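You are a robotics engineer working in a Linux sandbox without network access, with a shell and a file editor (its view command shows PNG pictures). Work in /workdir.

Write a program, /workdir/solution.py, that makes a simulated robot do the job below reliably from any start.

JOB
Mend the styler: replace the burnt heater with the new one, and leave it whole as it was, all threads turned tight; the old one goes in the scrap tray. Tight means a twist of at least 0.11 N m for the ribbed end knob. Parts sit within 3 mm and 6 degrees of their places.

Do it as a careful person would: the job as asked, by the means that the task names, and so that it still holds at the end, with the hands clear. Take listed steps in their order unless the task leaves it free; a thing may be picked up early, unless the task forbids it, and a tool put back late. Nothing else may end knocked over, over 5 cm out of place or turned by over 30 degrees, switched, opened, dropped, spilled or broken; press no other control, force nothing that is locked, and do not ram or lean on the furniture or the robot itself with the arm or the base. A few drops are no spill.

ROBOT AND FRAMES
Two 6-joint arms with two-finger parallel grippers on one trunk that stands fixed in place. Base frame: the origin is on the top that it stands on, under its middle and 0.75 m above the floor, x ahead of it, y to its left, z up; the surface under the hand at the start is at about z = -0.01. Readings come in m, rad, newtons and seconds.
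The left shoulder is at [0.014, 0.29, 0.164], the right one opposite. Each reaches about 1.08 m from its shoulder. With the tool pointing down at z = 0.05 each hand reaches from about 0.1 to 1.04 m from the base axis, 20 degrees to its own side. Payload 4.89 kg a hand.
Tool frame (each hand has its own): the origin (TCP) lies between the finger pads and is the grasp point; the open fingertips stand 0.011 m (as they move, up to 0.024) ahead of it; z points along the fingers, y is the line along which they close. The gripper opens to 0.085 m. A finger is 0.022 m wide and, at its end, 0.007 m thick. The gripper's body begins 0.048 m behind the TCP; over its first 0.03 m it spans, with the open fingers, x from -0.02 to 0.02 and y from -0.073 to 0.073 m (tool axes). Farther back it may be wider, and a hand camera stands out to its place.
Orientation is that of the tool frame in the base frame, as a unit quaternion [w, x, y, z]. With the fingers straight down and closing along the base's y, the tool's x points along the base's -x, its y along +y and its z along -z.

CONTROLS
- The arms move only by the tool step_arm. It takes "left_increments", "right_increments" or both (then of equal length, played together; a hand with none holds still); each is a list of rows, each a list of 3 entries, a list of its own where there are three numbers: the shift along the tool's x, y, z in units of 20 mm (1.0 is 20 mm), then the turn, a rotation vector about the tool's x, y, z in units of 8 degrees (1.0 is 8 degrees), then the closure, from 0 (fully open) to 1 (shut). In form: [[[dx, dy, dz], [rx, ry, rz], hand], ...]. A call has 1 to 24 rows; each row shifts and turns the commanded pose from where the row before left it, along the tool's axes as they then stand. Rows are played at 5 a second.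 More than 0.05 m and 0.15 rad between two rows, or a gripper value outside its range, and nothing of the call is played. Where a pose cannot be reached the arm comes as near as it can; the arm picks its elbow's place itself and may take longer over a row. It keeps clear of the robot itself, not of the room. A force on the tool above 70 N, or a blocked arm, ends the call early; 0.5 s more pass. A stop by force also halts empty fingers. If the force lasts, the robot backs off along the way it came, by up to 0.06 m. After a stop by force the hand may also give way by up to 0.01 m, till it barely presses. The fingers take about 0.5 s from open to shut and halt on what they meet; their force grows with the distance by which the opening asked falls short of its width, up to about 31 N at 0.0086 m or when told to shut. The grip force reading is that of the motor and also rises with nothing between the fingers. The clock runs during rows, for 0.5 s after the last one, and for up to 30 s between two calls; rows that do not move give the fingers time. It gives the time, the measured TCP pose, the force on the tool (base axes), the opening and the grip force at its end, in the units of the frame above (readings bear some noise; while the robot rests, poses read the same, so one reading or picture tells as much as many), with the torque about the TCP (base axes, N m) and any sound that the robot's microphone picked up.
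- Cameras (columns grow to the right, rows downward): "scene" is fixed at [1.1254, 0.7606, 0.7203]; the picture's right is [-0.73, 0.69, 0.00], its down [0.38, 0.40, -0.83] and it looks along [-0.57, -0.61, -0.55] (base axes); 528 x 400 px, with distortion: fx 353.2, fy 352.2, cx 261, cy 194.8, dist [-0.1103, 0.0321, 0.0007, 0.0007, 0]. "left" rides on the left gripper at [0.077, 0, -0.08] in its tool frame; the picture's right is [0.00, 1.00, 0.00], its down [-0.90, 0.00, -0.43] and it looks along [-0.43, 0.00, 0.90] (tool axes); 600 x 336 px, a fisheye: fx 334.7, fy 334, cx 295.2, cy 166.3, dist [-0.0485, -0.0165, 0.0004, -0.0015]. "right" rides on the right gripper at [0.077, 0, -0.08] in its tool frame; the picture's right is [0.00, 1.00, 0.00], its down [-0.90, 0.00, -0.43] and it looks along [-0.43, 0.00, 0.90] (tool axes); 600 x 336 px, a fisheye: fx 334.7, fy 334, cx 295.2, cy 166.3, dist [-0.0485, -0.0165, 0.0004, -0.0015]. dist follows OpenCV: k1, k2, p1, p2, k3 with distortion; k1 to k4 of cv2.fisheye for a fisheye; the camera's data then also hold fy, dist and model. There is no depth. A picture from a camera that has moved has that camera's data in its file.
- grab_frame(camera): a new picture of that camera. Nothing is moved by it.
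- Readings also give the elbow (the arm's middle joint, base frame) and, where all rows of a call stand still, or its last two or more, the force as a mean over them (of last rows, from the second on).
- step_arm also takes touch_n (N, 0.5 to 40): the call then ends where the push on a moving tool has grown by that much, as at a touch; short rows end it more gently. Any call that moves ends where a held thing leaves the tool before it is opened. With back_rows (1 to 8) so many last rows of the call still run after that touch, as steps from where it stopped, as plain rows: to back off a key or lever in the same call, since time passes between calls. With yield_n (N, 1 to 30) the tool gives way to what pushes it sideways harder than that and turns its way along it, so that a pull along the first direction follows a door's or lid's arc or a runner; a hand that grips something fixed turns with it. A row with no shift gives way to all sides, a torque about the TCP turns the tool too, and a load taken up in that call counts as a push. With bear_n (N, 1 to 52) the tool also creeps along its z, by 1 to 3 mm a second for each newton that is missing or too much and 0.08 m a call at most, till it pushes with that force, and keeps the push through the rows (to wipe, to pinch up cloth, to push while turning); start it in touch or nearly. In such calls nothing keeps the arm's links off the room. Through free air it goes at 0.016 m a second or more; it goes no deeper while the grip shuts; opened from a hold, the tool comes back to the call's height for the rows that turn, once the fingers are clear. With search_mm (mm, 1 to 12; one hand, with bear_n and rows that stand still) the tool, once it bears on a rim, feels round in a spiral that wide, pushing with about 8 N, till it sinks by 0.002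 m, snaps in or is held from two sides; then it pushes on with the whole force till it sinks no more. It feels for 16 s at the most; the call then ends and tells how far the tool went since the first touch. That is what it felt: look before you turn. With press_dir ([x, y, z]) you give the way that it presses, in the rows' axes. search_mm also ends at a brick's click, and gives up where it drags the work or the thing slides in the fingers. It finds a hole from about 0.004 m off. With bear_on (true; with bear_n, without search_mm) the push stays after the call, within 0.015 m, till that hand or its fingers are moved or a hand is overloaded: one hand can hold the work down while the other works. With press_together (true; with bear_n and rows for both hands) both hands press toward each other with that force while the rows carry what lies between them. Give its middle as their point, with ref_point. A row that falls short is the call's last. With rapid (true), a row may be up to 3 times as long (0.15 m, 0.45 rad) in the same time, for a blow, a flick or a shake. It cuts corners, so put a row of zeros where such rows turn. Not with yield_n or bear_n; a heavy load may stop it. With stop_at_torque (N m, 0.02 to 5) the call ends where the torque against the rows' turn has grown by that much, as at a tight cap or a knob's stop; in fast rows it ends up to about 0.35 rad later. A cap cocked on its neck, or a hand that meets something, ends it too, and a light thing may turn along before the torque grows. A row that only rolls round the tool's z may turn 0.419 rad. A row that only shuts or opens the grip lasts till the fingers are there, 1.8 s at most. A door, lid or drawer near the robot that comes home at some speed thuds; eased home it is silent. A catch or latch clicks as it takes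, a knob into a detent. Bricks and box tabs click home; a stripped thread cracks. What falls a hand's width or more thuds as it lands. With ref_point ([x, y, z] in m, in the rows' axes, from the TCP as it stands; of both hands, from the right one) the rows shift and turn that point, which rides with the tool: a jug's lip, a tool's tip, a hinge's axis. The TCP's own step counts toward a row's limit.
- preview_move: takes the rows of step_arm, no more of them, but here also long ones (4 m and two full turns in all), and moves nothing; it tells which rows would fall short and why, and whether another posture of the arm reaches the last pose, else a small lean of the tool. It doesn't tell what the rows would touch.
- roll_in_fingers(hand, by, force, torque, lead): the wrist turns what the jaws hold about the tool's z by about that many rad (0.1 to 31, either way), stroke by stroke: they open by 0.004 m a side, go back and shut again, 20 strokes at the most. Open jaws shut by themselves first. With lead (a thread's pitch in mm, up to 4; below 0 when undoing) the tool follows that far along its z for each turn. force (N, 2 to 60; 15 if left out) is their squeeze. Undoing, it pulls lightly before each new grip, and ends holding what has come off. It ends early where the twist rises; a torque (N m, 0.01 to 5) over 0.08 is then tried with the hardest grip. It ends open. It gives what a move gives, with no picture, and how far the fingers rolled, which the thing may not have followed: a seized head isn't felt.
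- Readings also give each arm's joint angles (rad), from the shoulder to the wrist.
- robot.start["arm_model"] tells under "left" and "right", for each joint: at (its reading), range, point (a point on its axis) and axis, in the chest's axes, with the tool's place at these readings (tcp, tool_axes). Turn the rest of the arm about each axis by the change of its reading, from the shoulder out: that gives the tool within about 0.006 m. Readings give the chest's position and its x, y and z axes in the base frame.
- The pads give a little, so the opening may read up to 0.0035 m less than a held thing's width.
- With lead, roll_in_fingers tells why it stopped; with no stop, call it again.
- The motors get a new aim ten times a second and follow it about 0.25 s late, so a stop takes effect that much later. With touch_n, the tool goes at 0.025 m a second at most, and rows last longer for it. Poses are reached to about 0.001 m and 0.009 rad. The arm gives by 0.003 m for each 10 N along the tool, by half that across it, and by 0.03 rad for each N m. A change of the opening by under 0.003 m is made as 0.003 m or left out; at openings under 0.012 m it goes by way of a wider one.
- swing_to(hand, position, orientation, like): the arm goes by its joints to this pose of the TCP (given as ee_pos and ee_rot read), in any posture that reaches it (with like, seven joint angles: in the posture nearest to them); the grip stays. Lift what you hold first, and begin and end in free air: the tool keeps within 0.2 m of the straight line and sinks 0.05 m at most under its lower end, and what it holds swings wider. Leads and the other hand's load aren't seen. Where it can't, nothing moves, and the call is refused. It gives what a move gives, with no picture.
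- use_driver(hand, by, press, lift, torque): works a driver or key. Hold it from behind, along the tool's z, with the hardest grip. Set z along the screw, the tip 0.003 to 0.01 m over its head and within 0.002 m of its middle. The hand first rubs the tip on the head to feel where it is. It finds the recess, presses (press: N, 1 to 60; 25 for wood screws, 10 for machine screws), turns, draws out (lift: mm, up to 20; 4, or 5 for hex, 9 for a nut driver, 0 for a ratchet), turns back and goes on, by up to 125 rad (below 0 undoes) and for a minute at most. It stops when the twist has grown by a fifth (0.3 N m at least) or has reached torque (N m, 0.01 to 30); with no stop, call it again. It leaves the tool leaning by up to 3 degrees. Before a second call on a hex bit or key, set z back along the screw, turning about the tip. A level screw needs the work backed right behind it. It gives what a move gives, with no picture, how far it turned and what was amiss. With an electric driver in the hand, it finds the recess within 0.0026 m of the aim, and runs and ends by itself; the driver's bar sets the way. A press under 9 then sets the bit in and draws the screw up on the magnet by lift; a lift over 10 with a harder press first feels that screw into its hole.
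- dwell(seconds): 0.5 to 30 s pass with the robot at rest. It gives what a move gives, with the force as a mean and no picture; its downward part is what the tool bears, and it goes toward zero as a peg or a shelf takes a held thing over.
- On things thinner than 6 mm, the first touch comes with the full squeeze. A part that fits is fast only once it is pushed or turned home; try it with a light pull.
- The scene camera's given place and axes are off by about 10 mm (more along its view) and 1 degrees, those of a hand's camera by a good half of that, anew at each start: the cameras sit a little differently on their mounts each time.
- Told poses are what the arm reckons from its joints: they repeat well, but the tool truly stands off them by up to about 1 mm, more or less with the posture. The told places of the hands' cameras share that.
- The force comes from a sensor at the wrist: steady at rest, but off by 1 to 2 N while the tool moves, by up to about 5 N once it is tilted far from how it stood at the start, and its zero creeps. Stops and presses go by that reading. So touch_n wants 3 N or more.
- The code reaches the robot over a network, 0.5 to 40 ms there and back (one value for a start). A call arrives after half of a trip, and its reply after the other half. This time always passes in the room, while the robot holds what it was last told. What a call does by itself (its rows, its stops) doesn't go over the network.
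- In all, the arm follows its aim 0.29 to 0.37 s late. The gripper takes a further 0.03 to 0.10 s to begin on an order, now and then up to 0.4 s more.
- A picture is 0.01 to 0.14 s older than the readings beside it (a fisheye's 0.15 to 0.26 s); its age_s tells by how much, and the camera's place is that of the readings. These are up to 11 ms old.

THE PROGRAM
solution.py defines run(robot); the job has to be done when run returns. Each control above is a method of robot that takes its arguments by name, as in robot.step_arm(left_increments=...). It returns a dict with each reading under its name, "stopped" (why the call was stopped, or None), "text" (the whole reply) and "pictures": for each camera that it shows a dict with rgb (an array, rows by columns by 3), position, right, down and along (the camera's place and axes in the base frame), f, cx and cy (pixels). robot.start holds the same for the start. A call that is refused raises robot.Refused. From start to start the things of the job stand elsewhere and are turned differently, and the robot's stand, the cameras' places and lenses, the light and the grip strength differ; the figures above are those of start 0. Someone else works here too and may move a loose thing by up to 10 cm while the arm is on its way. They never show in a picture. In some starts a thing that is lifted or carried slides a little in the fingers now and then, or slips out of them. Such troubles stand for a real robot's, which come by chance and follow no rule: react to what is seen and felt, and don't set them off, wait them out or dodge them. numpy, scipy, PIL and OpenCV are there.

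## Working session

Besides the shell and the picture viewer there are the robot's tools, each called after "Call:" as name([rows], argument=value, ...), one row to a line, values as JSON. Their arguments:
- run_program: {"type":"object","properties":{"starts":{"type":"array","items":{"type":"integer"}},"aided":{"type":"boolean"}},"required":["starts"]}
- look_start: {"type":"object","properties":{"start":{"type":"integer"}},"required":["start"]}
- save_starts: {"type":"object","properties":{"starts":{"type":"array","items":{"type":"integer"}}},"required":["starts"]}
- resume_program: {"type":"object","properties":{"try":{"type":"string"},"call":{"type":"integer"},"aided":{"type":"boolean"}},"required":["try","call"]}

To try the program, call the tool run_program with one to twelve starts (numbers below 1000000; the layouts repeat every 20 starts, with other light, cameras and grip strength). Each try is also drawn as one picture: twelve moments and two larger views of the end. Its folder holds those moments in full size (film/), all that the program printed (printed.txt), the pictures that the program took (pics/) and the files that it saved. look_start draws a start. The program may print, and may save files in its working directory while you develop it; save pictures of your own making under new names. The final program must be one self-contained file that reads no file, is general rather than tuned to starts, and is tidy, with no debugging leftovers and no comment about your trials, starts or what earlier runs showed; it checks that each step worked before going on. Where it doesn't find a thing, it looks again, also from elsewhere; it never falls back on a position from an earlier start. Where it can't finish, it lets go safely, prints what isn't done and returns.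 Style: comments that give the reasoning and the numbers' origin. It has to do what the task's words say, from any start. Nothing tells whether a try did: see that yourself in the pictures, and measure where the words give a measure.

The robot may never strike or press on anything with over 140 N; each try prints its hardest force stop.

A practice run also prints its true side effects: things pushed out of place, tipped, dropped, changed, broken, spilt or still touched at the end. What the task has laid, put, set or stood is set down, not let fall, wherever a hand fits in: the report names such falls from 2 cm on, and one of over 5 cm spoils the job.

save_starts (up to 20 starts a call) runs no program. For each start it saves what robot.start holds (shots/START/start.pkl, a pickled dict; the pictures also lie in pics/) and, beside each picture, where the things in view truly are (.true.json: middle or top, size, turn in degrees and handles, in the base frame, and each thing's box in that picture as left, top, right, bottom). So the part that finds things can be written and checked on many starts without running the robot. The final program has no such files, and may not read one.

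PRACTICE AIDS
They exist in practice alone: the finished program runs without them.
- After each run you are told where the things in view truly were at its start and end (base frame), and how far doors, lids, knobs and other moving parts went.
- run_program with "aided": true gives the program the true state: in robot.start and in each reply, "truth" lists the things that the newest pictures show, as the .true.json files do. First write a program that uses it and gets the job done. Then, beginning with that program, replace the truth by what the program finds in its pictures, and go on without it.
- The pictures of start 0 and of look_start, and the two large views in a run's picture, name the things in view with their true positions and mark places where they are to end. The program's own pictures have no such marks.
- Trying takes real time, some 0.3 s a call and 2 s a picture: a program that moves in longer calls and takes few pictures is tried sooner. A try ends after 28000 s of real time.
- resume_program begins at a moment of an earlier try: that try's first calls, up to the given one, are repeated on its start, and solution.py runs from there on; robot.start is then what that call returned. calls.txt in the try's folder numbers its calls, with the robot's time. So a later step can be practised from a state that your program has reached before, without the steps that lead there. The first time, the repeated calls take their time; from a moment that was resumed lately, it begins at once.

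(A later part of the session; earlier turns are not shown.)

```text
truly, at the start (base frame, m): new heater middle [0.622, -0.054, 0.028], turned 153.0 degrees; bristle barrel middle [0.747, -0.005, 0.138], turned -180.0 degrees; ribbed end knob middle [0.747, -0.005, 0.184], turned -180.0 degrees; scrap tray top [0.972, 0.0, 0.006], turned -180.0 degrees; styler handle middle [0.747, -0.005, 0.096], turned -180.0 degrees; styler leaflet middle [0.804, -0.338, 0.123], turned -180.0 degrees
truly, at the end (base frame, m): new heater middle [0.622, -0.054, 0.028], turned 154.0 degrees; heat shield middle [0.747, -0.005, 0.133], turned 180.0 degrees; bristle barrel middle [0.747, -0.005, 0.138], turned 180.0 degrees; ribbed end knob middle [0.747, -0.005, 0.184], turned -180.0 degrees; scrap tray top [0.972, 0.0, 0.006], turned 180.0 degrees; styler handle middle [0.747, -0.005, 0.096], turned 180.0 degrees; green work board middle [0.747, -0.06, 0.019], turned 180.0 degrees; styler leaflet middle [0.804, -0.338, 0.123], turned -180.0 degrees; scrap tray middle [0.972, 0.0, 0.015], turned 180.0 degrees
 0 yaw 153.0 w 0.0179 gf 29.5 t 37.8 
go right [ 0.622 -0.054  0.04 ] err [0.3 0.  6.6] ang 0.46 F [-0.1 -0.3  0.8] T [ 0.02 -0.02  0.01] w 0.0179 stop stopped in row 9 (right hand): t 40.2
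## held down [ -0.   0. -19.] tilt 0 yaw 153.0 w 0.0179 gf 30.0 t 40.2 stopped in row 9 (right hand): the force on the tool changed by as much as was asked; the commanded pose now lies on the row's line, as far along as the tool got
grip 0.5 w 0.0429 gf 0.0 F [-0.4  0.1 -0.1] T [-0.03 -0.05  0.01]
go right [ 0.622 -0.054  0.24 ] err [0.5 0.  0.2] ang 0.6 F [-0.2 -0.2 -0.3] T [ 0.04 -0.03 -0.01] w 0.0429 stop  t 42.8
go right [ 0.622 -0.054  0.24 ] err [ 0.7  0.2 -0.2] ang 0.3 F [-0.1 -0.1 -0.3] T [ 0.01 -0.03 -0.01] w 0.0429 stop  t 43.6
go right [ 0.622 -0.054  0.11 ] err [ 0.7 -0.1 -0.4] ang 0.4 F [-0.3 -0.5  0.2] T [ 0.06 -0.04  0.  ] w 0.0429 stop  t 45.1
go right [ 0.622 -0.054  0.047] err [ 0.2  0.2 -0.4] ang 0.3 F [-0.2  0.   0.7] T [-0.01 -0.03  0.  ] w 0.0429 stop  t 46.5
grip 1.0 w 0.0179 gf 29.5 F [-0.3 -0.6  1.3] T [ 0.02 -0.06 -0.01]
## held gripped [ -0.  -0. -19.] tilt 0 yaw 153.0 w 0.0179 gf 29.5 t 48.1 
go right [ 0.622 -0.054  0.27 ] err [ 0.3 -0.9 -0.3] ang 0.4 F [-0.2  0.  -0.9] T [ 0.   -0.06 -0.02] w 0.0179 stop  t 49.9
## held up [ -0.  -0. -19.] tilt 0 yaw 153.0 w 0.0179 gf 29.6 t 49.9 
go right [ 0.747 -0.005  0.27 ] err [0.1 1.2 0.7] ang 0.73 F [-0.1 -0.5 -0.6] T [ 0.07 -0.03 -0.02] w 0.0179 stop  t 51.3
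## held over [ -0.   1. -19.] tilt 0 yaw 132.0 w 0.0179 gf 29.9 t 51.3 
go right [ 0.622 -0.054  0.27 ] err [ 0.3 -0.7  0. ] ang 0.3 F [-0.4  0.4 -1.3] T [-0.06 -0.04  0.  ] w 0.0179 stop  t 52.8
## held back [ -0.   1. -19.] tilt 0 yaw 153.0 w 0.0179 gf 29.7 t 52.8 
go right [ 0.622 -0.054  0.075] err [0.5 0.1 0.5] ang 0.62 F [-0.2  0.  -0.3] T [-0.01 -0.03  0.  ] w 0.0179 stop  t 54.4
## held low [ -1.  -0. -18.] tilt 0 yaw 154.0 w 0.0179 gf 29.5 t 54.4 
go right [ 0.622 -0.054  0.04 ] err [ 0.5 -0.1  7. ] ang 0.66 F [-0.1 -0.1  0.9] T [0.02 0.01 0.01] w 0.0179 stop stopped in row 9 (right hand): t 56.8
## held down [ -1.   0. -19.] tilt 0 yaw 154.0 w 0.0179 gf 29.8 t 56.8 stopped in row 9 (right hand): the force on the tool changed by as much as was asked; the commanded pose now lies on the row's line, as far along as the tool got
grip 0.5 w 0.0429 gf 0.0 F [-0.3 -0.4  0.7] T [ 0.04 -0.04  0.02]
go right [ 0.622 -0.054  0.24 ] err [-0.4 -0.2 -0.3] ang 0.11 F [-0.3 -0.1 -1.4] T [-0.01 -0.05 -0.01] w 0.0429 stop  t 59.6
real 87.56888246536255

start 11: the program ran to its end; ended at 59 s after 48 calls; force stops 0; side effects: none; picture: runs/009_start11/film.png
truly, at the start (base frame, m): new heater middle [0.639, 0.018, 0.028], turned 52.0 degrees; bristle barrel middle [0.747, -0.005, 0.138], turned 180.0 degrees; ribbed end knob middle [0.747, -0.005, 0.184], turned 180.0 degrees; scrap tray top [0.972, 0.0, 0.006], turned 180.0 degrees; styler leaflet middle [0.769, -0.37, 0.123], turned 175.0 degrees; styler handle middle [0.747, -0.005, 0.096], turned 180.0 degrees
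truly, at the end (base frame, m): new heater middle [0.639, 0.019, 0.028], turned 54.0 degrees; heat shield middle [0.747, -0.005, 0.133], turned 180.0 degrees; bristle barrel middle [0.747, -0.005, 0.138], turned 180.0 degrees; ribbed end knob middle [0.747, -0.005, 0.184], turned 180.0 degrees; scrap tray top [0.972, 0.0, 0.006], turned 180.0 degrees; styler handle middle [0.747, -0.005, 0.096], turned 180.0 degrees; green work board middle [0.747, -0.06, 0.019], turned 180.0 degrees; scrap tray middle [0.972, 0.0, 0.015], turned 180.0 degrees; styler leaflet middle [0.769, -0.37, 0.123], turned 175.0 degrees
76 stop  t 38.2
## held low [ -0.  -0. -18.] tilt 0 yaw 53.0 w 0.0176 gf 34.5 t 38.2 
go right [0.639 0.018 0.04 ] err [0.1 0.3 6.7] ang 0.14 F [ 0.3 -0.5  0.9] T [ 0.1  -0.01 -0.01] w 0.0176 stop stopped in row 9 (right hand): t 40.7
## held down [ -0.  -0. -19.] tilt 0 yaw 53.0 w 0.0176 gf 35.2 t 40.7 stopped in row 9 (right hand): the force on the tool changed by as much as was asked; the commanded pose now lies on the row's line, as far along as the tool got
grip 0.5 w 0.0423 gf 0.0 F [ 0.  -0.6  0.4] T [ 0.08 -0.01 -0.01]
go right [0.639 0.018 0.24 ] err [ 0.5 -0.7  0.2] ang 0.0 F [-0.4 -0.9  0.3] T [ 0.13 -0.07 -0.02] w 0.0423 stop  t 43.4
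go right [0.639 0.018 0.24 ] err [ 0.5 -0.6  0.2] ang 0.14 F [-0.1 -0.7  0.4] T [ 0.08  0.   -0.01] w 0.0423 stop  t 44.2
go right [0.639 0.018 0.11 ] err [-0.2 -0.9 -0.1] ang 0.4 F [ 0.3 -0.8  0.3] T [0.09 0.05 0.  ] w 0.0423 stop  t 45.7
go right [0.639 0.018 0.047] err [0.6 0.6 0.1] ang 0.4 F [ 0.2 -0.6  0.8] T [0.07 0.02 0.  ] w 0.0423 stop  t 47.2
grip 1.0 w 0.0176 gf 34.5 F [ 0.2 -0.9  0.9] T [ 0.13 -0.01 -0.01]
## held gripped [ -1.   0. -19.] tilt 0 yaw 54.0 w 0.0176 gf 34.5 t 48.3 
go right [0.639 0.018 0.27 ] err [ 0.4 -0.2 -0.3] ang 0.4 F [0.2 0.  0.5] T [-0.02  0.   -0.02] w 0.0176 stop  t 50.1
## held up [ -0.   0. -19.] tilt 0 yaw 54.0 w 0.0176 gf 35.0 t 50.1 
go right [ 0.747 -0.005  0.27 ] err [ 0.3 -0.2 -0.2] ang 0.28 F [-0.1 -0.8 -0.1] T [ 0.1  -0.03  0.  ] w 0.0176 stop  t 51.4
## held over [ -0.   0. -20.] tilt 0 yaw 66.0 w 0.0176 gf 34.9 t 51.4 
go right [0.639 0.018 0.27 ] err [ 0.6 -0.7 -0.1] ang 0.4 F [ 0.  -0.7  0.3] T [0.08 0.   0.  ] w 0.0176 stop  t 52.7
## held back [ -1.   1. -19.] tilt 0 yaw 54.0 w 0.0176 gf 34.8 t 52.7 
go right [0.639 0.018 0.075] err [0.2 0.4 0.4] ang 0.29 F [-0.1 -0.7  0.4] T [ 0.09 -0.01 -0.01] w 0.0176 stop  t 54.3
## held low [ -0.   1. -19.] tilt 0 yaw 54.0 w 0.0176 gf 34.9 t 54.3 
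go right [0.639 0.018 0.04 ] err [0.7 0.5 7.2] ang 0.29 F [ 0.4 -0.5  1.4] T [ 0.09  0.02 -0.04] w 0.0176 stop stopped in row 9 (right hand): t 56.7
## held down [ -1.   1. -19.] tilt 0 yaw 54.0 w 0.0176 gf 35.0 t 56.7 stopped in row 9 (right hand): the force on the tool changed by as much as was asked; the commanded pose now lies on the row's line, as far along as the tool got
grip 0.5 w 0.0423 gf 0.1 F [ 0.3 -0.9  0.5] T [ 0.12  0.04 -0.04]
go right [0.639 0.018 0.24 ] err [ 0.  -0.7  0.4] ang 0.11 F [ 0.7 -1.   0.2] T [0.13 0.1  0.  ] w 0.0423 stop  t 59.5
real 91.72782683372498
```

```bash
cd /workdir; grep -E 'MOVED|LOST|CHANGED' runs/009*/printed.txt | cut -c1-200; for i in 0 5 6; do grep '## held' runs/009_start$i/printed.txt | head -3 | cut -c1-70; done; python3 - <<'EOF'
from PIL import Image
W=Image.new('RGB',(6*270,4*250))
for i in range(12):
    W.paste(Image.open(f'runs/009_start{i}/v09_cal.png').crop((215,120,385,286)).resize((270,250),Image.LANCZOS),((i%6)*270,(i//6)*250))
    import glob
    f=glob.glob(f'runs/009_start{i}/v1?_gripped.png') or glob.glob(f'runs/009_start{i}/v11_find.png')
    W.paste(Image.open(f[0]).crop((215,170,385,336) if i!=1 else (215,50,385,216)).resize((270,250),Image.LANCZOS),((i%6)*270,500+(i//6)*250))
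W.save('/tmp/a.png')
EOF
```

```text
## held gripped [ -0.   0. -19.] tilt 0 yaw -33.0 w 0.0171 gf 30.5 t 3
## held up [ -0.  -0. -19.] tilt 0 yaw -33.0 w 0.0171 gf 30.8 t 34.2 
## held over [ -1.   0. -19.] tilt 0 yaw -36.0 w 0.0171 gf 31.3 t 35.5
## held gripped [ -0.  -0. -18.] tilt 0 yaw -79.0 w 0.0173 gf 40.8 t 3
## held up [  0.   0. -18.] tilt 0 yaw -82.0 w 0.0173 gf 40.7 t 36.1 
## held over [  0.  -0. -19.] tilt 0 yaw 0.0 w 0.0173 gf 41.3 t 39.0 
## held gripped [ -0.  -0. -19.] tilt 0 yaw -149.0 w 0.0172 gf 24.9 t 
## held up [ -1.   0. -19.] tilt 0 yaw -149.0 w 0.0172 gf 25.0 t 35.1 
## held over [ -3.   0. -19.] tilt 0 yaw 105.0 w 0.0172 gf 24.8 t 38.5
```

View /tmp/a.png

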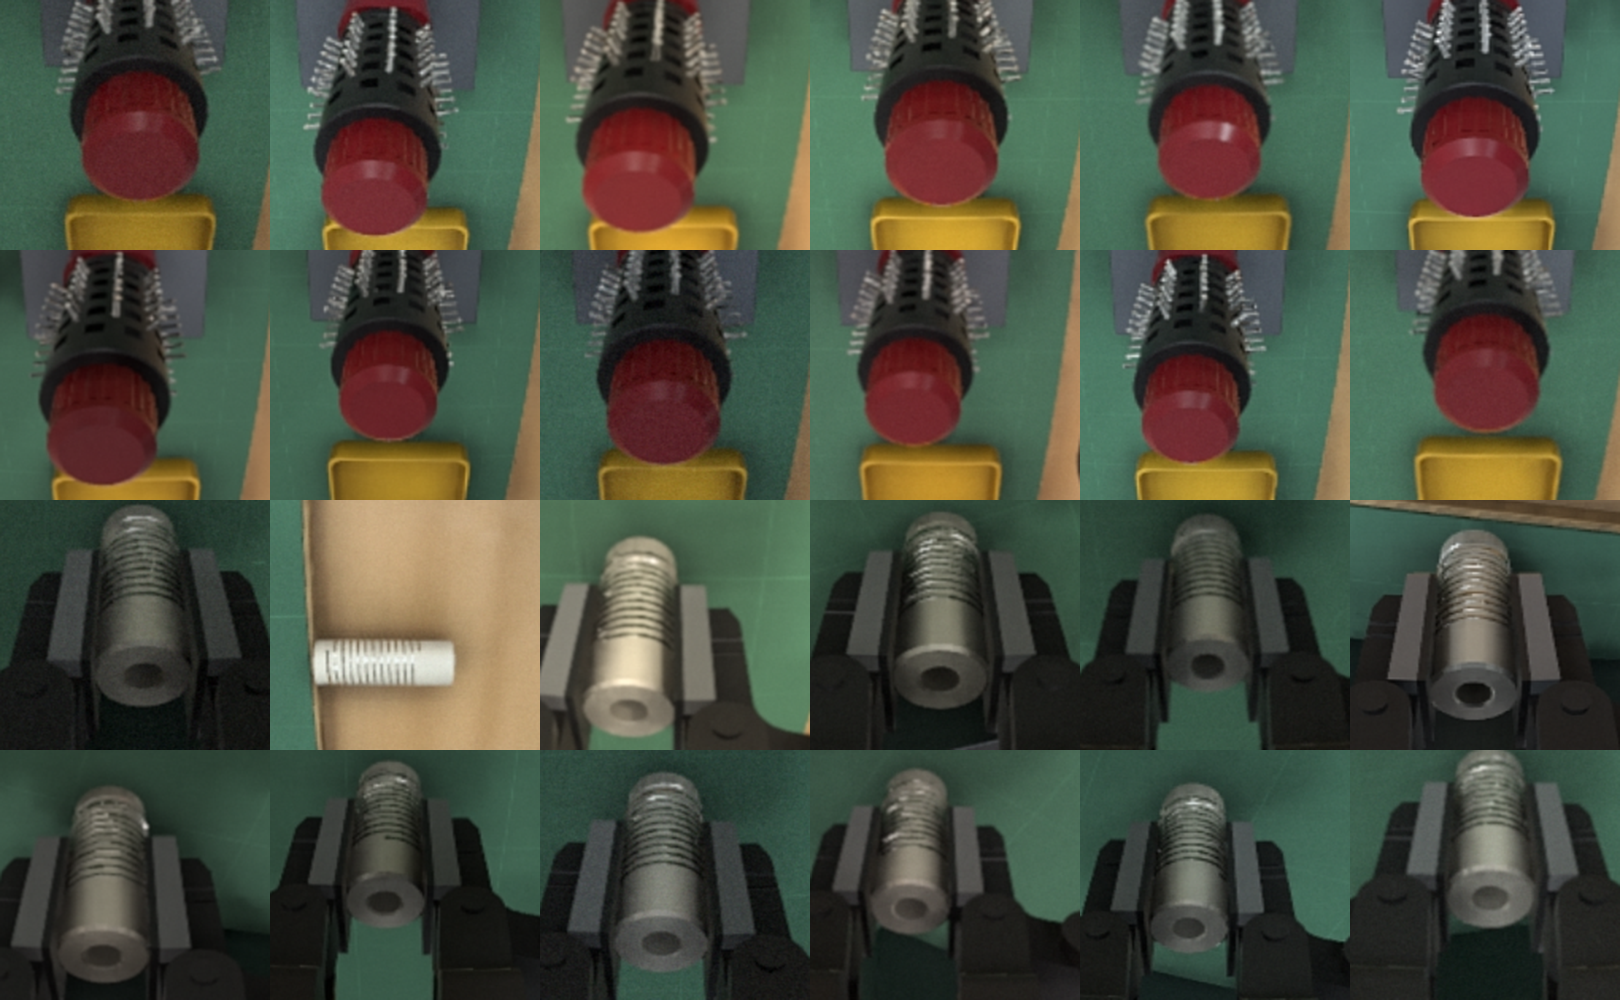

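```bash
mkdir -p /workdir/src; cd /workdir; cat > src/10_basics.py <<'EOF'
import cv2
import numpy as np
from scipy.optimize import least_squares
from scipy.spatial.transform import Rotation

UP = np.array([0.0, 0.0, 1.0])
DOWN = np.diag([-1.0, 1.0, -1.0])   # fingers straight down, the camera on the robot's side


class Trouble(Exception):
    """A step could not be done, even when tried again."""


def unit(v):
    return v / np.maximum(np.linalg.norm(v, axis=-1, keepdims=True), 1e-12)


def turn(vector):
    return Rotation.from_rotvec(vector).as_matrix()


def heading(degrees):
    """The level unit vector with this bearing."""
    return np.array([np.cos(np.radians(degrees)), np.sin(np.radians(degrees)), 0.0])


def bearing(vector):
    return np.degrees(np.arctan2(vector[1], vector[0]))


def at_height(point, z):
    return np.array([point[0], point[1], z])


def apart(a, b):
    """The level distance of two points."""
    return float(np.hypot(a[0] - b[0], a[1] - b[1]))


def attitude(yaw=0.0, lean=0.0):
    """Tool axes, from degrees. The hand camera looks towards the bearing `yaw`. With a positive
    `lean` the fingers point that way too and the camera hangs low; a negative one lifts it."""
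    return turn(np.radians(yaw) * UP) @ turn([0.0, -np.radians(lean), 0.0]) @ DOWN
EOF
cat > src/30_vision.py <<'EOF'
class View:
    """One picture of a hand's fisheye camera, with the camera's told place and a correction of
    its mount (shift and rotation vector, both in the camera's own axes)."""

    def __init__(self, picture, mount):
        self.told_eye = np.array(picture["position"], float)
        self.told_axes = np.column_stack([picture[k] for k in ("right", "down", "along")])
        self.focal = np.array([picture["f"], picture["fy"]])
        self.middle = np.array([picture["cx"], picture["cy"]])
        self.dist = np.array(picture["dist"], float)
        self.remount(mount)
        self.rgb = cv2.GaussianBlur(picture["rgb"].astype(np.float32), (0, 0), 0.7)
        self.size = np.array(self.rgb.shape[1::-1])
        self.slopes = [cv2.Sobel(self.rgb, -1, *order, scale=0.125) for order in ((1, 0), (0, 1))]

    def remount(self, mount):
        self.eye = self.told_eye + self.told_axes @ mount[:3]
        self.axes = self.told_axes @ turn(mount[3:])

    def bend(self, angle):
        return angle * (1 + sum(k * angle ** (2 * i + 2) for i, k in enumerate(self.dist)))

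    def pixel(self, points):
        local = (points - self.eye) @ self.axes
        off = np.maximum(np.hypot(local[..., 0], local[..., 1]), 1e-9)
        # The lens polynomial folds back beyond the picture's corners (1.2 rad), so it is cut there.
        angle = np.arctan2(off, local[..., 2])
        reach = self.bend(np.minimum(angle, 1.3)) + np.maximum(angle - 1.3, 0)
        return local[..., :2] * (reach / off)[..., None] * self.focal + self.middle

    def on_level(self, pixels, z):
        """Where the rays of these pixels meet the level z."""
        flat = (np.asarray(pixels, float) - self.middle) / self.focal
        reach = np.linalg.norm(flat, axis=-1, keepdims=True)
        angles = np.linspace(0, 1.3, 400)
        angle = np.interp(reach, self.bend(angles), angles)
        rays = np.concatenate([unit(flat) * np.sin(angle), np.cos(angle)], -1) @ self.axes.T
        return self.eye + rays * (z - self.eye[2]) / np.minimum(rays[..., 2:], -1e-3)

    def shows(self, pixels, margin=3):
        return np.all((pixels > margin) & (pixels < self.size - 1 - margin), axis=-1)

    def sample(self, image, pixels):
        """Bilinear values of an image of the picture's size at these pixels."""
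        inside = np.clip(pixels, 0, self.size - 1.001)
        col, row = np.moveaxis(inside.astype(int), -1, 0)
        a, b = np.moveaxis(inside % 1, -1, 0)
        if image.ndim == 3:
            a, b = a[..., None], b[..., None]
        return ((image[row, col] * (1 - a) + image[row, col + 1] * a) * (1 - b)
                + (image[row + 1, col] * (1 - a) + image[row + 1, col + 1] * a) * b)


def dot(a, b):
    return np.sum(a * b, axis=-1, keepdims=True)


def outline(part, centre, axis, eye):
    """Points on the edges of a turned part, for any number of poses at once: its rims, its bore and
    the two lines where its side turns away. Gives the points, the edges' directions there, which
    of them can be seen, and which of them lie on the silhouette."""
    centre, axis = np.broadcast_arrays(centre[..., None, :], axis[..., None, :])
    above = dot(eye - centre, axis)
    outward = eye - centre - above * axis
    away = np.linalg.norm(outward, axis=-1, keepdims=True)
    u = unit(outward)
    v = np.cross(axis, u)
    phi = np.linspace(0, 2 * np.pi, 36, endpoint=False)[:, None]
    spoke, along = np.cos(phi) * u + np.sin(phi) * v, np.cos(phi) * v - np.sin(phi) * u
    pieces = []
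    for z, radius, *faces in part.rims:
        a, b = [(nr * (away * np.cos(phi) - radius) + nz * (above - z))[..., 0] > 0 for nr, nz in faces]
        step = 1 if radius > part.radius / 2 else 2
        ring = (centre + z * axis + radius * spoke, along)
        pieces.append([x[..., ::step, :] for x in ring] + [(a | b)[..., ::step], (a ^ b)[..., ::step]])
    cos = np.minimum(part.radius / away, 1.0)
    heights = np.linspace(-0.42, 0.35, 9)[:, None] * part.length
    for sign in (1, -1):
        line = centre + heights * axis + part.radius * (cos * u + sign * np.sqrt(1 - cos ** 2) * v)
        seen = np.broadcast_to(cos[..., 0] < 0.8, line.shape[:-1])
        pieces.append([line, np.broadcast_to(axis, line.shape), seen, seen])
    return [np.concatenate([p[k] for p in pieces], axis=-2 if k < 2 else -1) for k in range(4)]


def drawn(view, part, centre, axis):
    """The outline in the picture: pixels, outward normals, seen and silhouette flags."""
    points, along, seen, rim = outline(part, centre, axis, view.eye)
    pixels = view.pixel(points)
    tangent = unit(view.pixel(points + 1e-4 * along) - pixels)
    normals = np.stack([tangent[..., 1], -tangent[..., 0]], -1)
    normals *= np.where(dot(normals, pixels - view.pixel(centre)[..., None, :]) < 0, -1, 1)
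    inside = view.shows(pixels)
    return pixels, normals, seen & inside, rim & inside


def find_edges(view, pixels, normals, reach):
    """Seeks the steepest change of colour within `reach` pixels along each normal. Gives the
    edge's offset and a weight from 0 (no edge) to 1."""
    offsets = np.arange(-reach - 0.5, reach + 0.6, 0.5)
    places = pixels[:, None] + offsets[:, None] * normals[:, None]
    slope = sum(view.sample(view.slopes[k], places) * normals[:, None, k:k + 1] for k in (0, 1))
    steep = np.linalg.norm(slope, axis=-1)
    peaks = (steep[:, 1:-1] >= steep[:, :-2]) & (steep[:, 1:-1] > steep[:, 2:])
    best = 1 + np.argmax(peaks * steep[:, 1:-1] * np.exp(-0.5 * (offsets[1:-1] / reach) ** 2), axis=1)
    before, top, after = (steep[np.arange(len(best)), best + k] for k in (-1, 0, 1))
    shift = 0.25 * (after - before) / np.maximum(2 * top - before - after, 1e-6)
    # Grain alone gives slopes of 1 to 2 grey levels a pixel; a clear edge gives 6 and more.
    weight = peaks.any(axis=1) * top ** 2 / (top ** 2 + 4.0 ** 2)
    return offsets[best] + np.clip(shift, -0.25, 0.25), weight


def fit_outline(views, part, pose, guess, spread, reaches=(6, 4, 3, 2, 2)):
    """Moves a part's outline on to the edges in the views. `pose(x, view)` gives the part's middle
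    and axis for the unknowns x, which are held to `guess` with the standard deviations `spread`.
    Gives x and the share of the outline that lies within a pixel of an edge."""
    guess, spread = np.array(guess, float), np.array(spread, float)
    x = guess.copy()
    for reach in reaches:
        marks = []
        for view in views:
            pixels, normals, seen, _ = drawn(view, part, *pose(x, view))
            offset, weight = find_edges(view, pixels, normals, reach)
            marks.append((view, seen, pixels + offset[:, None] * normals, normals, weight))

        def gaps(x):
            return np.concatenate([
                dot(view.pixel(outline(part, *pose(x, view), view.eye)[0]) - edge, normals)[seen, 0]
                for view, seen, edge, normals, _ in marks])

        weight = np.concatenate([w[seen] for _, seen, _, _, w in marks])
        if len(weight) < 20:
            return x, 0.0
        gap = gaps(x)
        slope = np.column_stack([(gaps(x + step) - gap) / 1e-3 for step in np.diag(spread) * 1e-3])
        move = np.zeros(len(x))
        for _ in range(8):      # reweighted least squares, so that edges of other things count little
            trust = weight / (1 + ((gap + slope @ move) / (0.25 * reach)) ** 2)
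            move = -np.linalg.solve(slope.T @ (trust[:, None] * slope) + np.eye(len(x)),
                                    slope.T @ (trust * gap) + (x - guess) / spread)
        x = x + move * spread
    return x, float(np.mean(weight * np.exp(-0.5 * (gaps(x) / 0.8) ** 2)))
EOF
cat > dev/t_cal.py <<'EOF'
import pickle,glob,sys
exec(open('src/10_basics.py').read()); exec(open('src/30_vision.py').read())
class P: pass
def knob(r=0.0126,ch=0.003,rt=0.0100):
    p=P(); p.radius=r; p.length=0.022
    n=unit(np.array([ch,r-rt]))
    p.rims=[(-0.011,r,(0,-1),(1,0)),(0.011-ch,r,(1,0),n),(0.011,rt,n,(0,1))]
    return p
def redblob(v,near):
    r,g,b=np.moveaxis(np.log(v.rgb+8),-1,0)
    m=((r-g>0.5)&(b-g>-0.3)).astype(np.uint8)
    n,lab,st,c=cv2.connectedComponentsWithStats(m)
    k=[i for i in range(1,n) if st[i,4]>400]
    return c[min(k,key=lambda i:np.linalg.norm(c[i]-near))]
def calib(d,K,part):
    views=[View(pickle.load(open(f,'rb'))[0],np.zeros(6)) for f in sorted(glob.glob(d+'/v*_cal.pkl'))]
    cs=[redblob(v,v.pixel(K)) for v in views]
    sp=np.array([.006]*3+[.012]*3+[.02]*3)
    def res(x):
        out=[]
        for v,c in zip(views,cs):
            v.remount(x[:6]); out+=list(v.pixel(x[6:])-c)
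        return np.r_[out,(x-x0)/sp]
    x0=np.r_[np.zeros(6),K]
    x=least_squares(res,x0,x_scale=sp).x
    def pose(x,v): v.remount(x[:6]); return x[6:],UP
    x2,s=fit_outline(views,part,pose,x,sp)
    return views,x,x2,s
if __name__=='__main__':
    np.set_printoptions(suppress=True,linewidth=200,precision=2)
    for i in range(12):
        K=np.array([0.747,-0.105 if i==4 else -0.005,0.184])
        views,x,x2,s=calib(f'runs/009_start{i}',K,knob())
        # shape
        def pose(y,v):
            v.remount(y[:6]); p=knob(*y[9:]); part.__dict__.update(p.__dict__); return y[6:9],UP
        part=knob()
        y,s2=fit_outline(views,part,pose,np.r_[x2,0.0126,0.003,0.01],[.006]*3+[.012]*3+[.02]*3+[.001]*3,reaches=(3,2,2))
        print(i,'coarse',(x[6:]-K)*1e3,'fine',(x2[6:]-K)*1e3,'mount',x2[:3]*1e3,np.degrees(x2[3:6]),round(s,2),'shape',y[9:]*1e3,(y[6:9]-K)*1e3,round(s2,2))
EOF
time python3 dev/t_cal.py
```

```text
0 coarse [-0.07 -0.82 -2.32] fine [ 0.08 -0.74  0.5 ] mount [-1.88  5.79 12.71] [ 0.44 -0.27  0.08] 0.49 shape [12.83  3.29  9.6 ] [ 0.1  -0.69  0.56] 0.56
1 coarse [-0.14 -0.93 -3.39] fine [-0.06 -0.89 -1.42] mount [ 4.65 -8.35  4.46] [ 0.09  0.2  -0.86] 0.56 shape [12.93  3.69  9.85] [ 0.03 -0.87 -1.88] 0.6
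2 coarse [ 0.75  0.18 -3.7 ] fine [ 0.76  0.26 -0.46] mount [ 7.46 -3.89 10.1 ] [ 0.23 -0.25 -0.8 ] 0.49 shape [12.94  3.57  9.83] [ 0.83  0.3  -0.94] 0.54
3 coarse [-0.68  0.37 -0.81] fine [-0.67  0.55  2.38] mount [0.17 6.46 6.79] [ 0.89 -0.47 -1.54] 0.46 shape [13.    3.09  9.82] [-0.58  0.53  2.54] 0.53
4 coarse [-0.68 -0.33 -2.88] fine [-0.52 -0.32  0.18] mount [ 1.46  0.67 -3.14] [-0.06 -0.24  0.51] 0.52 shape [12.95  3.55  9.96] [-0.47 -0.28  0.12] 0.58
5 coarse [ 0.33  0.28 -2.45] fine [ 0.39  0.49 -0.13] mount [ 0.19 -1.62  4.56] [ 0.27  0.31 -0.67] 0.53 shape [12.72  3.1   9.62] [ 0.44  0.48 -0.04] 0.59
6 coarse [ 0.05 -1.15 -2.43] fine [-0.02 -0.85 -0.57] mount [ 4.83 -4.21  7.1 ] [ 0.43  0.1  -0.85] 0.47 shape [13.02  3.45  9.95] [-0.05 -0.79 -0.89] 0.53
7 coarse [ 0.73 -0.61 -4.84] fine [ 0.77 -0.33 -0.82] mount [ 3.1   2.9  -7.85] [ 0.46 -0.34 -1.62] 0.47 shape [12.97  3.89 10.04] [ 0.75 -0.32 -1.32] 0.5
8 coarse [ 0.2  -0.27 -3.09] fine [ 0.19 -0.1  -0.45] mount [ 0.23  0.08 11.11] [ 0.2   0.28 -0.26] 0.49 shape [12.57  3.26  9.47] [ 0.21 -0.04 -0.16] 0.54
9 coarse [-0.36  0.48 -2.91] fine [-0.24  0.64  0.6 ] mount [  5.04   0.41 -13.09] [ 0.2   0.51 -1.53] 0.49 shape [13.27  4.14 10.39] [-0.2   0.57 -0.11] 0.58
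10 coarse [-0.13 -0.65 -0.25] fine [-0.06 -0.48  2.52] mount [  3.53  -2.9  -11.84] [ 0.09  0.27 -0.83] 0.55 shape [13.06  3.8  10.06] [ 0.04 -0.57  1.87] 0.6
11 coarse [ 0.29  0.32 -0.84] fine [0.4  0.41 1.95] mount [-2.22  9.85 -1.17] [-0.34 -0.33 -1.25] 0.51 shape [13.    4.11 10.09] [0.42 0.39 1.63] 0.59
real	0m6.695s
user	0m6.110s
sys	0m0.455s
```

```bash
cd /workdir; ls -la . dev src runs | head -80; cat src/10_basics.py; cat src/30_vision.py
```

```text
.:
total 40
drwxr-xr-x  8 agent agent 4096 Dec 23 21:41 .
drwxr-xr-x 22 root  root  4096 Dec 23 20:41 ..
drwxr-xr-x  2 agent agent 4096 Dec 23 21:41 dev
drwxr-xr-x  2 agent agent 4096 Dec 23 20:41 pics
drwxr-xr-x 21 agent agent 4096 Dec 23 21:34 runs
drwxr-xr-x 22 agent agent 4096 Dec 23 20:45 shots
-rw-r--r--  1 agent agent 7170 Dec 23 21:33 solution.py
drwxr-xr-x  2 agent agent 4096 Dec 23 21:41 src
drwxr-xr-x  3 agent agent 4096 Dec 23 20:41 start0

dev:
total 56
drwxr-xr-x 2 agent agent 4096 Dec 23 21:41 .
drwxr-xr-x 8 agent agent 4096 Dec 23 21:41 ..
-rw-r--r-- 1 agent agent  926 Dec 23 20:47 e1.py
-rw-r--r-- 1 agent agent  827 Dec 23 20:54 e2.py
-rw-r--r-- 1 agent agent 1770 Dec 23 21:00 e3.py
-rw-r--r-- 1 agent agent 1199 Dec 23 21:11 e4.py
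-rw-r--r-- 1 agent agent 6328 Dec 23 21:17 e5.py
-rw-r--r-- 1 agent agent 1038 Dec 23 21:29 e6.py
-rw-r--r-- 1 agent agent 2968 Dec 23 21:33 e7.py
-rw-r--r-- 1 agent agent 4202 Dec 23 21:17 lib0.py
-rw-r--r-- 1 agent agent  757 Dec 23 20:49 show.py
-rw-r--r-- 1 agent agent 1808 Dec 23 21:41 t_cal.py

runs:
total 84
drwxr-xr-x 21 agent agent 4096 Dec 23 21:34 .
drwxr-xr-x  8 agent agent 4096 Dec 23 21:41 ..
drwxr-xr-x  4 agent agent 4096 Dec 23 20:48 002_start0
drwxr-xr-x  4 agent agent 4096 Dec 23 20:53 003_start0
drwxr-xr-x  4 agent agent 4096 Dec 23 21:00 004_start0
drwxr-xr-x  4 agent agent 4096 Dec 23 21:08 005_start0
drwxr-xr-x  4 agent agent 4096 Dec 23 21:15 006_start0
drwxr-xr-x  4 agent agent 4096 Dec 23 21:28 007_start0
drwxr-xr-x  4 agent agent 4096 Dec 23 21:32 008_start0
drwxr-xr-x  4 agent agent 4096 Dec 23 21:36 009_start0
drwxr-xr-x  4 agent agent 4096 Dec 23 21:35 009_start1
drwxr-xr-x  4 agent agent 4096 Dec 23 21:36 009_start10
drwxr-xr-x  4 agent agent 4096 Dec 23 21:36 009_start11
drwxr-xr-x  4 agent agent 4096 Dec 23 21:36 009_start2
drwxr-xr-x  4 agent agent 4096 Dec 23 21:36 009_start3
drwxr-xr-x  4 agent agent 4096 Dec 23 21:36 009_start4
drwxr-xr-x  4 agent agent 4096 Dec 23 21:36 009_start5
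drwxr-xr-x  4 agent agent 4096 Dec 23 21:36 009_start6
drwxr-xr-x  4 agent agent 4096 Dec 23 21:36 009_start7
drwxr-xr-x  4 agent agent 4096 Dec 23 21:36 009_start8
drwxr-xr-x  4 agent agent 4096 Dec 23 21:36 009_start9

src:
total 20
drwxr-xr-x 2 agent agent 4096 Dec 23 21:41 .
drwxr-xr-x 8 agent agent 4096 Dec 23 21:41 ..
-rw-r--r-- 1 agent agent 1228 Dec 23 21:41 10_basics.py
-rw-r--r-- 1 agent agent 7629 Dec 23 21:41 30_vision.py
import cv2
import numpy as np
from scipy.optimize import least_squares
from scipy.spatial.transform import Rotation

UP = np.array([0.0, 0.0, 1.0])
DOWN = np.diag([-1.0, 1.0, -1.0])   # fingers straight down, the camera on the robot's side


class Trouble(Exception):
    """A step could not be done, even when tried again."""


def unit(v):
    return v / np.maximum(np.linalg.norm(v, axis=-1, keepdims=True), 1e-12)


def turn(vector):
    return Rotation.from_rotvec(vector).as_matrix()


def heading(degrees):
    """The level unit vector with this bearing."""
    return np.array([np.cos(np.radians(degrees)), np.sin(np.radians(degrees)), 0.0])


def bearing(vector):
    return np.degrees(np.arctan2(vector[1], vector[0]))


def at_height(point, z):
    return np.array([point[0], point[1], z])


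def apart(a, b):
    """The level distance of two points."""
    return float(np.hypot(a[0] - b[0], a[1] - b[1]))


def attitude(yaw=0.0, lean=0.0):
    """Tool axes, from degrees. The hand camera looks towards the bearing `yaw`. With a positive
    `lean` the fingers point that way too and the camera hangs low; a negative one lifts it."""
    return turn(np.radians(yaw) * UP) @ turn([0.0, -np.radians(lean), 0.0]) @ DOWN
class View:
    """One picture of a hand's fisheye camera, with the camera's told place and a correction of
    its mount (shift and rotation vector, both in the camera's own axes)."""

    def __init__(self, picture, mount):
        self.told_eye = np.array(picture["position"], float)
        self.told_axes = np.column_stack([picture[k] for k in ("right", "down", "along")])
        self.focal = np.array([picture["f"], picture["fy"]])
        self.middle = np.array([picture["cx"], picture["cy"]])
        self.dist = np.array(picture["dist"], float)
        self.remount(mount)
        self.rgb = cv2.GaussianBlur(picture["rgb"].astype(np.float32), (0, 0), 0.7)
        self.size = np.array(self.rgb.shape[1::-1])
        self.slopes = [cv2.Sobel(self.rgb, -1, *order, scale=0.125) for order in ((1, 0), (0, 1))]

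    def remount(self, mount):
        self.eye = self.told_eye + self.told_axes @ mount[:3]
        self.axes = self.told_axes @ turn(mount[3:])

    def bend(self, angle):
        return angle * (1 + sum(k * angle ** (2 * i + 2) for i, k in enumerate(self.dist)))

    def pixel(self, points):
        local = (points - self.eye) @ self.axes
        off = np.maximum(np.hypot(local[..., 0], local[..., 1]), 1e-9)
        # The lens polynomial folds back beyond the picture's corners (1.2 rad), so it is cut there.
        angle = np.arctan2(off, local[..., 2])
        reach = self.bend(np.minimum(angle, 1.3)) + np.maximum(angle - 1.3, 0)
        return local[..., :2] * (reach / off)[..., None] * self.focal + self.middle

    def on_level(self, pixels, z):
        """Where the rays of these pixels meet the level z."""
        flat = (np.asarray(pixels, float) - self.middle) / self.focal
        reach = np.linalg.norm(flat, axis=-1, keepdims=True)
        angles = np.linspace(0, 1.3, 400)
        angle = np.interp(reach, self.bend(angles), angles)
        rays = np.concatenate([unit(flat) * np.sin(angle), np.cos(angle)], -1) @ self.axes.T
        return self.eye + rays * (z - self.eye[2]) / np.minimum(rays[..., 2:], -1e-3)

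    def shows(self, pixels, margin=3):
        return np.all((pixels > margin) & (pixels < self.size - 1 - margin), axis=-1)

    def sample(self, image, pixels):
        """Bilinear values of an image of the picture's size at these pixels."""
        inside = np.clip(pixels, 0, self.size - 1.001)
        col, row = np.moveaxis(inside.astype(int), -1, 0)
        a, b = np.moveaxis(inside % 1, -1, 0)
        if image.ndim == 3:
            a, b = a[..., None], b[..., None]
        return ((image[row, col] * (1 - a) + image[row, col + 1] * a) * (1 - b)
                + (image[row + 1, col] * (1 - a) + image[row + 1, col + 1] * a) * b)


def dot(a, b):
    return np.sum(a * b, axis=-1, keepdims=True)


def outline(part, centre, axis, eye):
    """Points on the edges of a turned part, for any number of poses at once: its rims, its bore and
    the two lines where its side turns away. Gives the points, the edges' directions there, which
    of them can be seen, and which of them lie on the silhouette."""
    centre, axis = np.broadcast_arrays(centre[..., None, :], axis[..., None, :])
    above = dot(eye - centre, axis)
    outward = eye - centre - above * axis
    away = np.linalg.norm(outward, axis=-1, keepdims=True)
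    u = unit(outward)
    v = np.cross(axis, u)
    phi = np.linspace(0, 2 * np.pi, 36, endpoint=False)[:, None]
    spoke, along = np.cos(phi) * u + np.sin(phi) * v, np.cos(phi) * v - np.sin(phi) * u
    pieces = []
    for z, radius, *faces in part.rims:
        a, b = [(nr * (away * np.cos(phi) - radius) + nz * (above - z))[..., 0] > 0 for nr, nz in faces]
        step = 1 if radius > part.radius / 2 else 2
        ring = (centre + z * axis + radius * spoke, along)
        pieces.append([x[..., ::step, :] for x in ring] + [(a | b)[..., ::step], (a ^ b)[..., ::step]])
    cos = np.minimum(part.radius / away, 1.0)
    heights = np.linspace(-0.42, 0.35, 9)[:, None] * part.length
    for sign in (1, -1):
        line = centre + heights * axis + part.radius * (cos * u + sign * np.sqrt(1 - cos ** 2) * v)
        seen = np.broadcast_to(cos[..., 0] < 0.8, line.shape[:-1])
        pieces.append([line, np.broadcast_to(axis, line.shape), seen, seen])
    return [np.concatenate([p[k] for p in pieces], axis=-2 if k < 2 else -1) for k in range(4)]


def drawn(view, part, centre, axis):
    """The outline in the picture: pixels, outward normals, seen and silhouette flags."""
    points, along, seen, rim = outline(part, centre, axis, view.eye)
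    pixels = view.pixel(points)
    tangent = unit(view.pixel(points + 1e-4 * along) - pixels)
    normals = np.stack([tangent[..., 1], -tangent[..., 0]], -1)
    normals *= np.where(dot(normals, pixels - view.pixel(centre)[..., None, :]) < 0, -1, 1)
    inside = view.shows(pixels)
    return pixels, normals, seen & inside, rim & inside


def find_edges(view, pixels, normals, reach):
    """Seeks the steepest change of colour within `reach` pixels along each normal. Gives the
    edge's offset and a weight from 0 (no edge) to 1."""
    offsets = np.arange(-reach - 0.5, reach + 0.6, 0.5)
    places = pixels[:, None] + offsets[:, None] * normals[:, None]
    slope = sum(view.sample(view.slopes[k], places) * normals[:, None, k:k + 1] for k in (0, 1))
    steep = np.linalg.norm(slope, axis=-1)
    peaks = (steep[:, 1:-1] >= steep[:, :-2]) & (steep[:, 1:-1] > steep[:, 2:])
    best = 1 + np.argmax(peaks * steep[:, 1:-1] * np.exp(-0.5 * (offsets[1:-1] / reach) ** 2), axis=1)
    before, top, after = (steep[np.arange(len(best)), best + k] for k in (-1, 0, 1))
    shift = 0.25 * (after - before) / np.maximum(2 * top - before - after, 1e-6)
    # Grain alone gives slopes of 1 to 2 grey levels a pixel; a clear edge gives 6 and more.
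    weight = peaks.any(axis=1) * top ** 2 / (top ** 2 + 4.0 ** 2)
    return offsets[best] + np.clip(shift, -0.25, 0.25), weight


def fit_outline(views, part, pose, guess, spread, reaches=(6, 4, 3, 2, 2)):
    """Moves a part's outline on to the edges in the views. `pose(x, view)` gives the part's middle
    and axis for the unknowns x, which are held to `guess` with the standard deviations `spread`.
    Gives x and the share of the outline that lies within a pixel of an edge."""
    guess, spread = np.array(guess, float), np.array(spread, float)
    x = guess.copy()
    for reach in reaches:
        marks = []
        for view in views:
            pixels, normals, seen, _ = drawn(view, part, *pose(x, view))
            offset, weight = find_edges(view, pixels, normals, reach)
            marks.append((view, seen, pixels + offset[:, None] * normals, normals, weight))

        def gaps(x):
            return np.concatenate([
                dot(view.pixel(outline(part, *pose(x, view), view.eye)[0]) - edge, normals)[seen, 0]
                for view, seen, edge, normals, _ in marks])

        weight = np.concatenate([w[seen] for _, seen, _, _, w in marks])
        if len(weight) < 20:
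            return x, 0.0
        gap = gaps(x)
        slope = np.column_stack([(gaps(x + step) - gap) / 1e-3 for step in np.diag(spread) * 1e-3])
        move = np.zeros(len(x))
        for _ in range(8):      # reweighted least squares, so that edges of other things count little
            trust = weight / (1 + ((gap + slope @ move) / (0.25 * reach)) ** 2)
            move = -np.linalg.solve(slope.T @ (trust[:, None] * slope) + np.eye(len(x)),
                                    slope.T @ (trust * gap) + (x - guess) / spread)
        x = x + move * spread
    return x, float(np.mean(weight * np.exp(-0.5 * (gaps(x) / 0.8) ** 2)))
```

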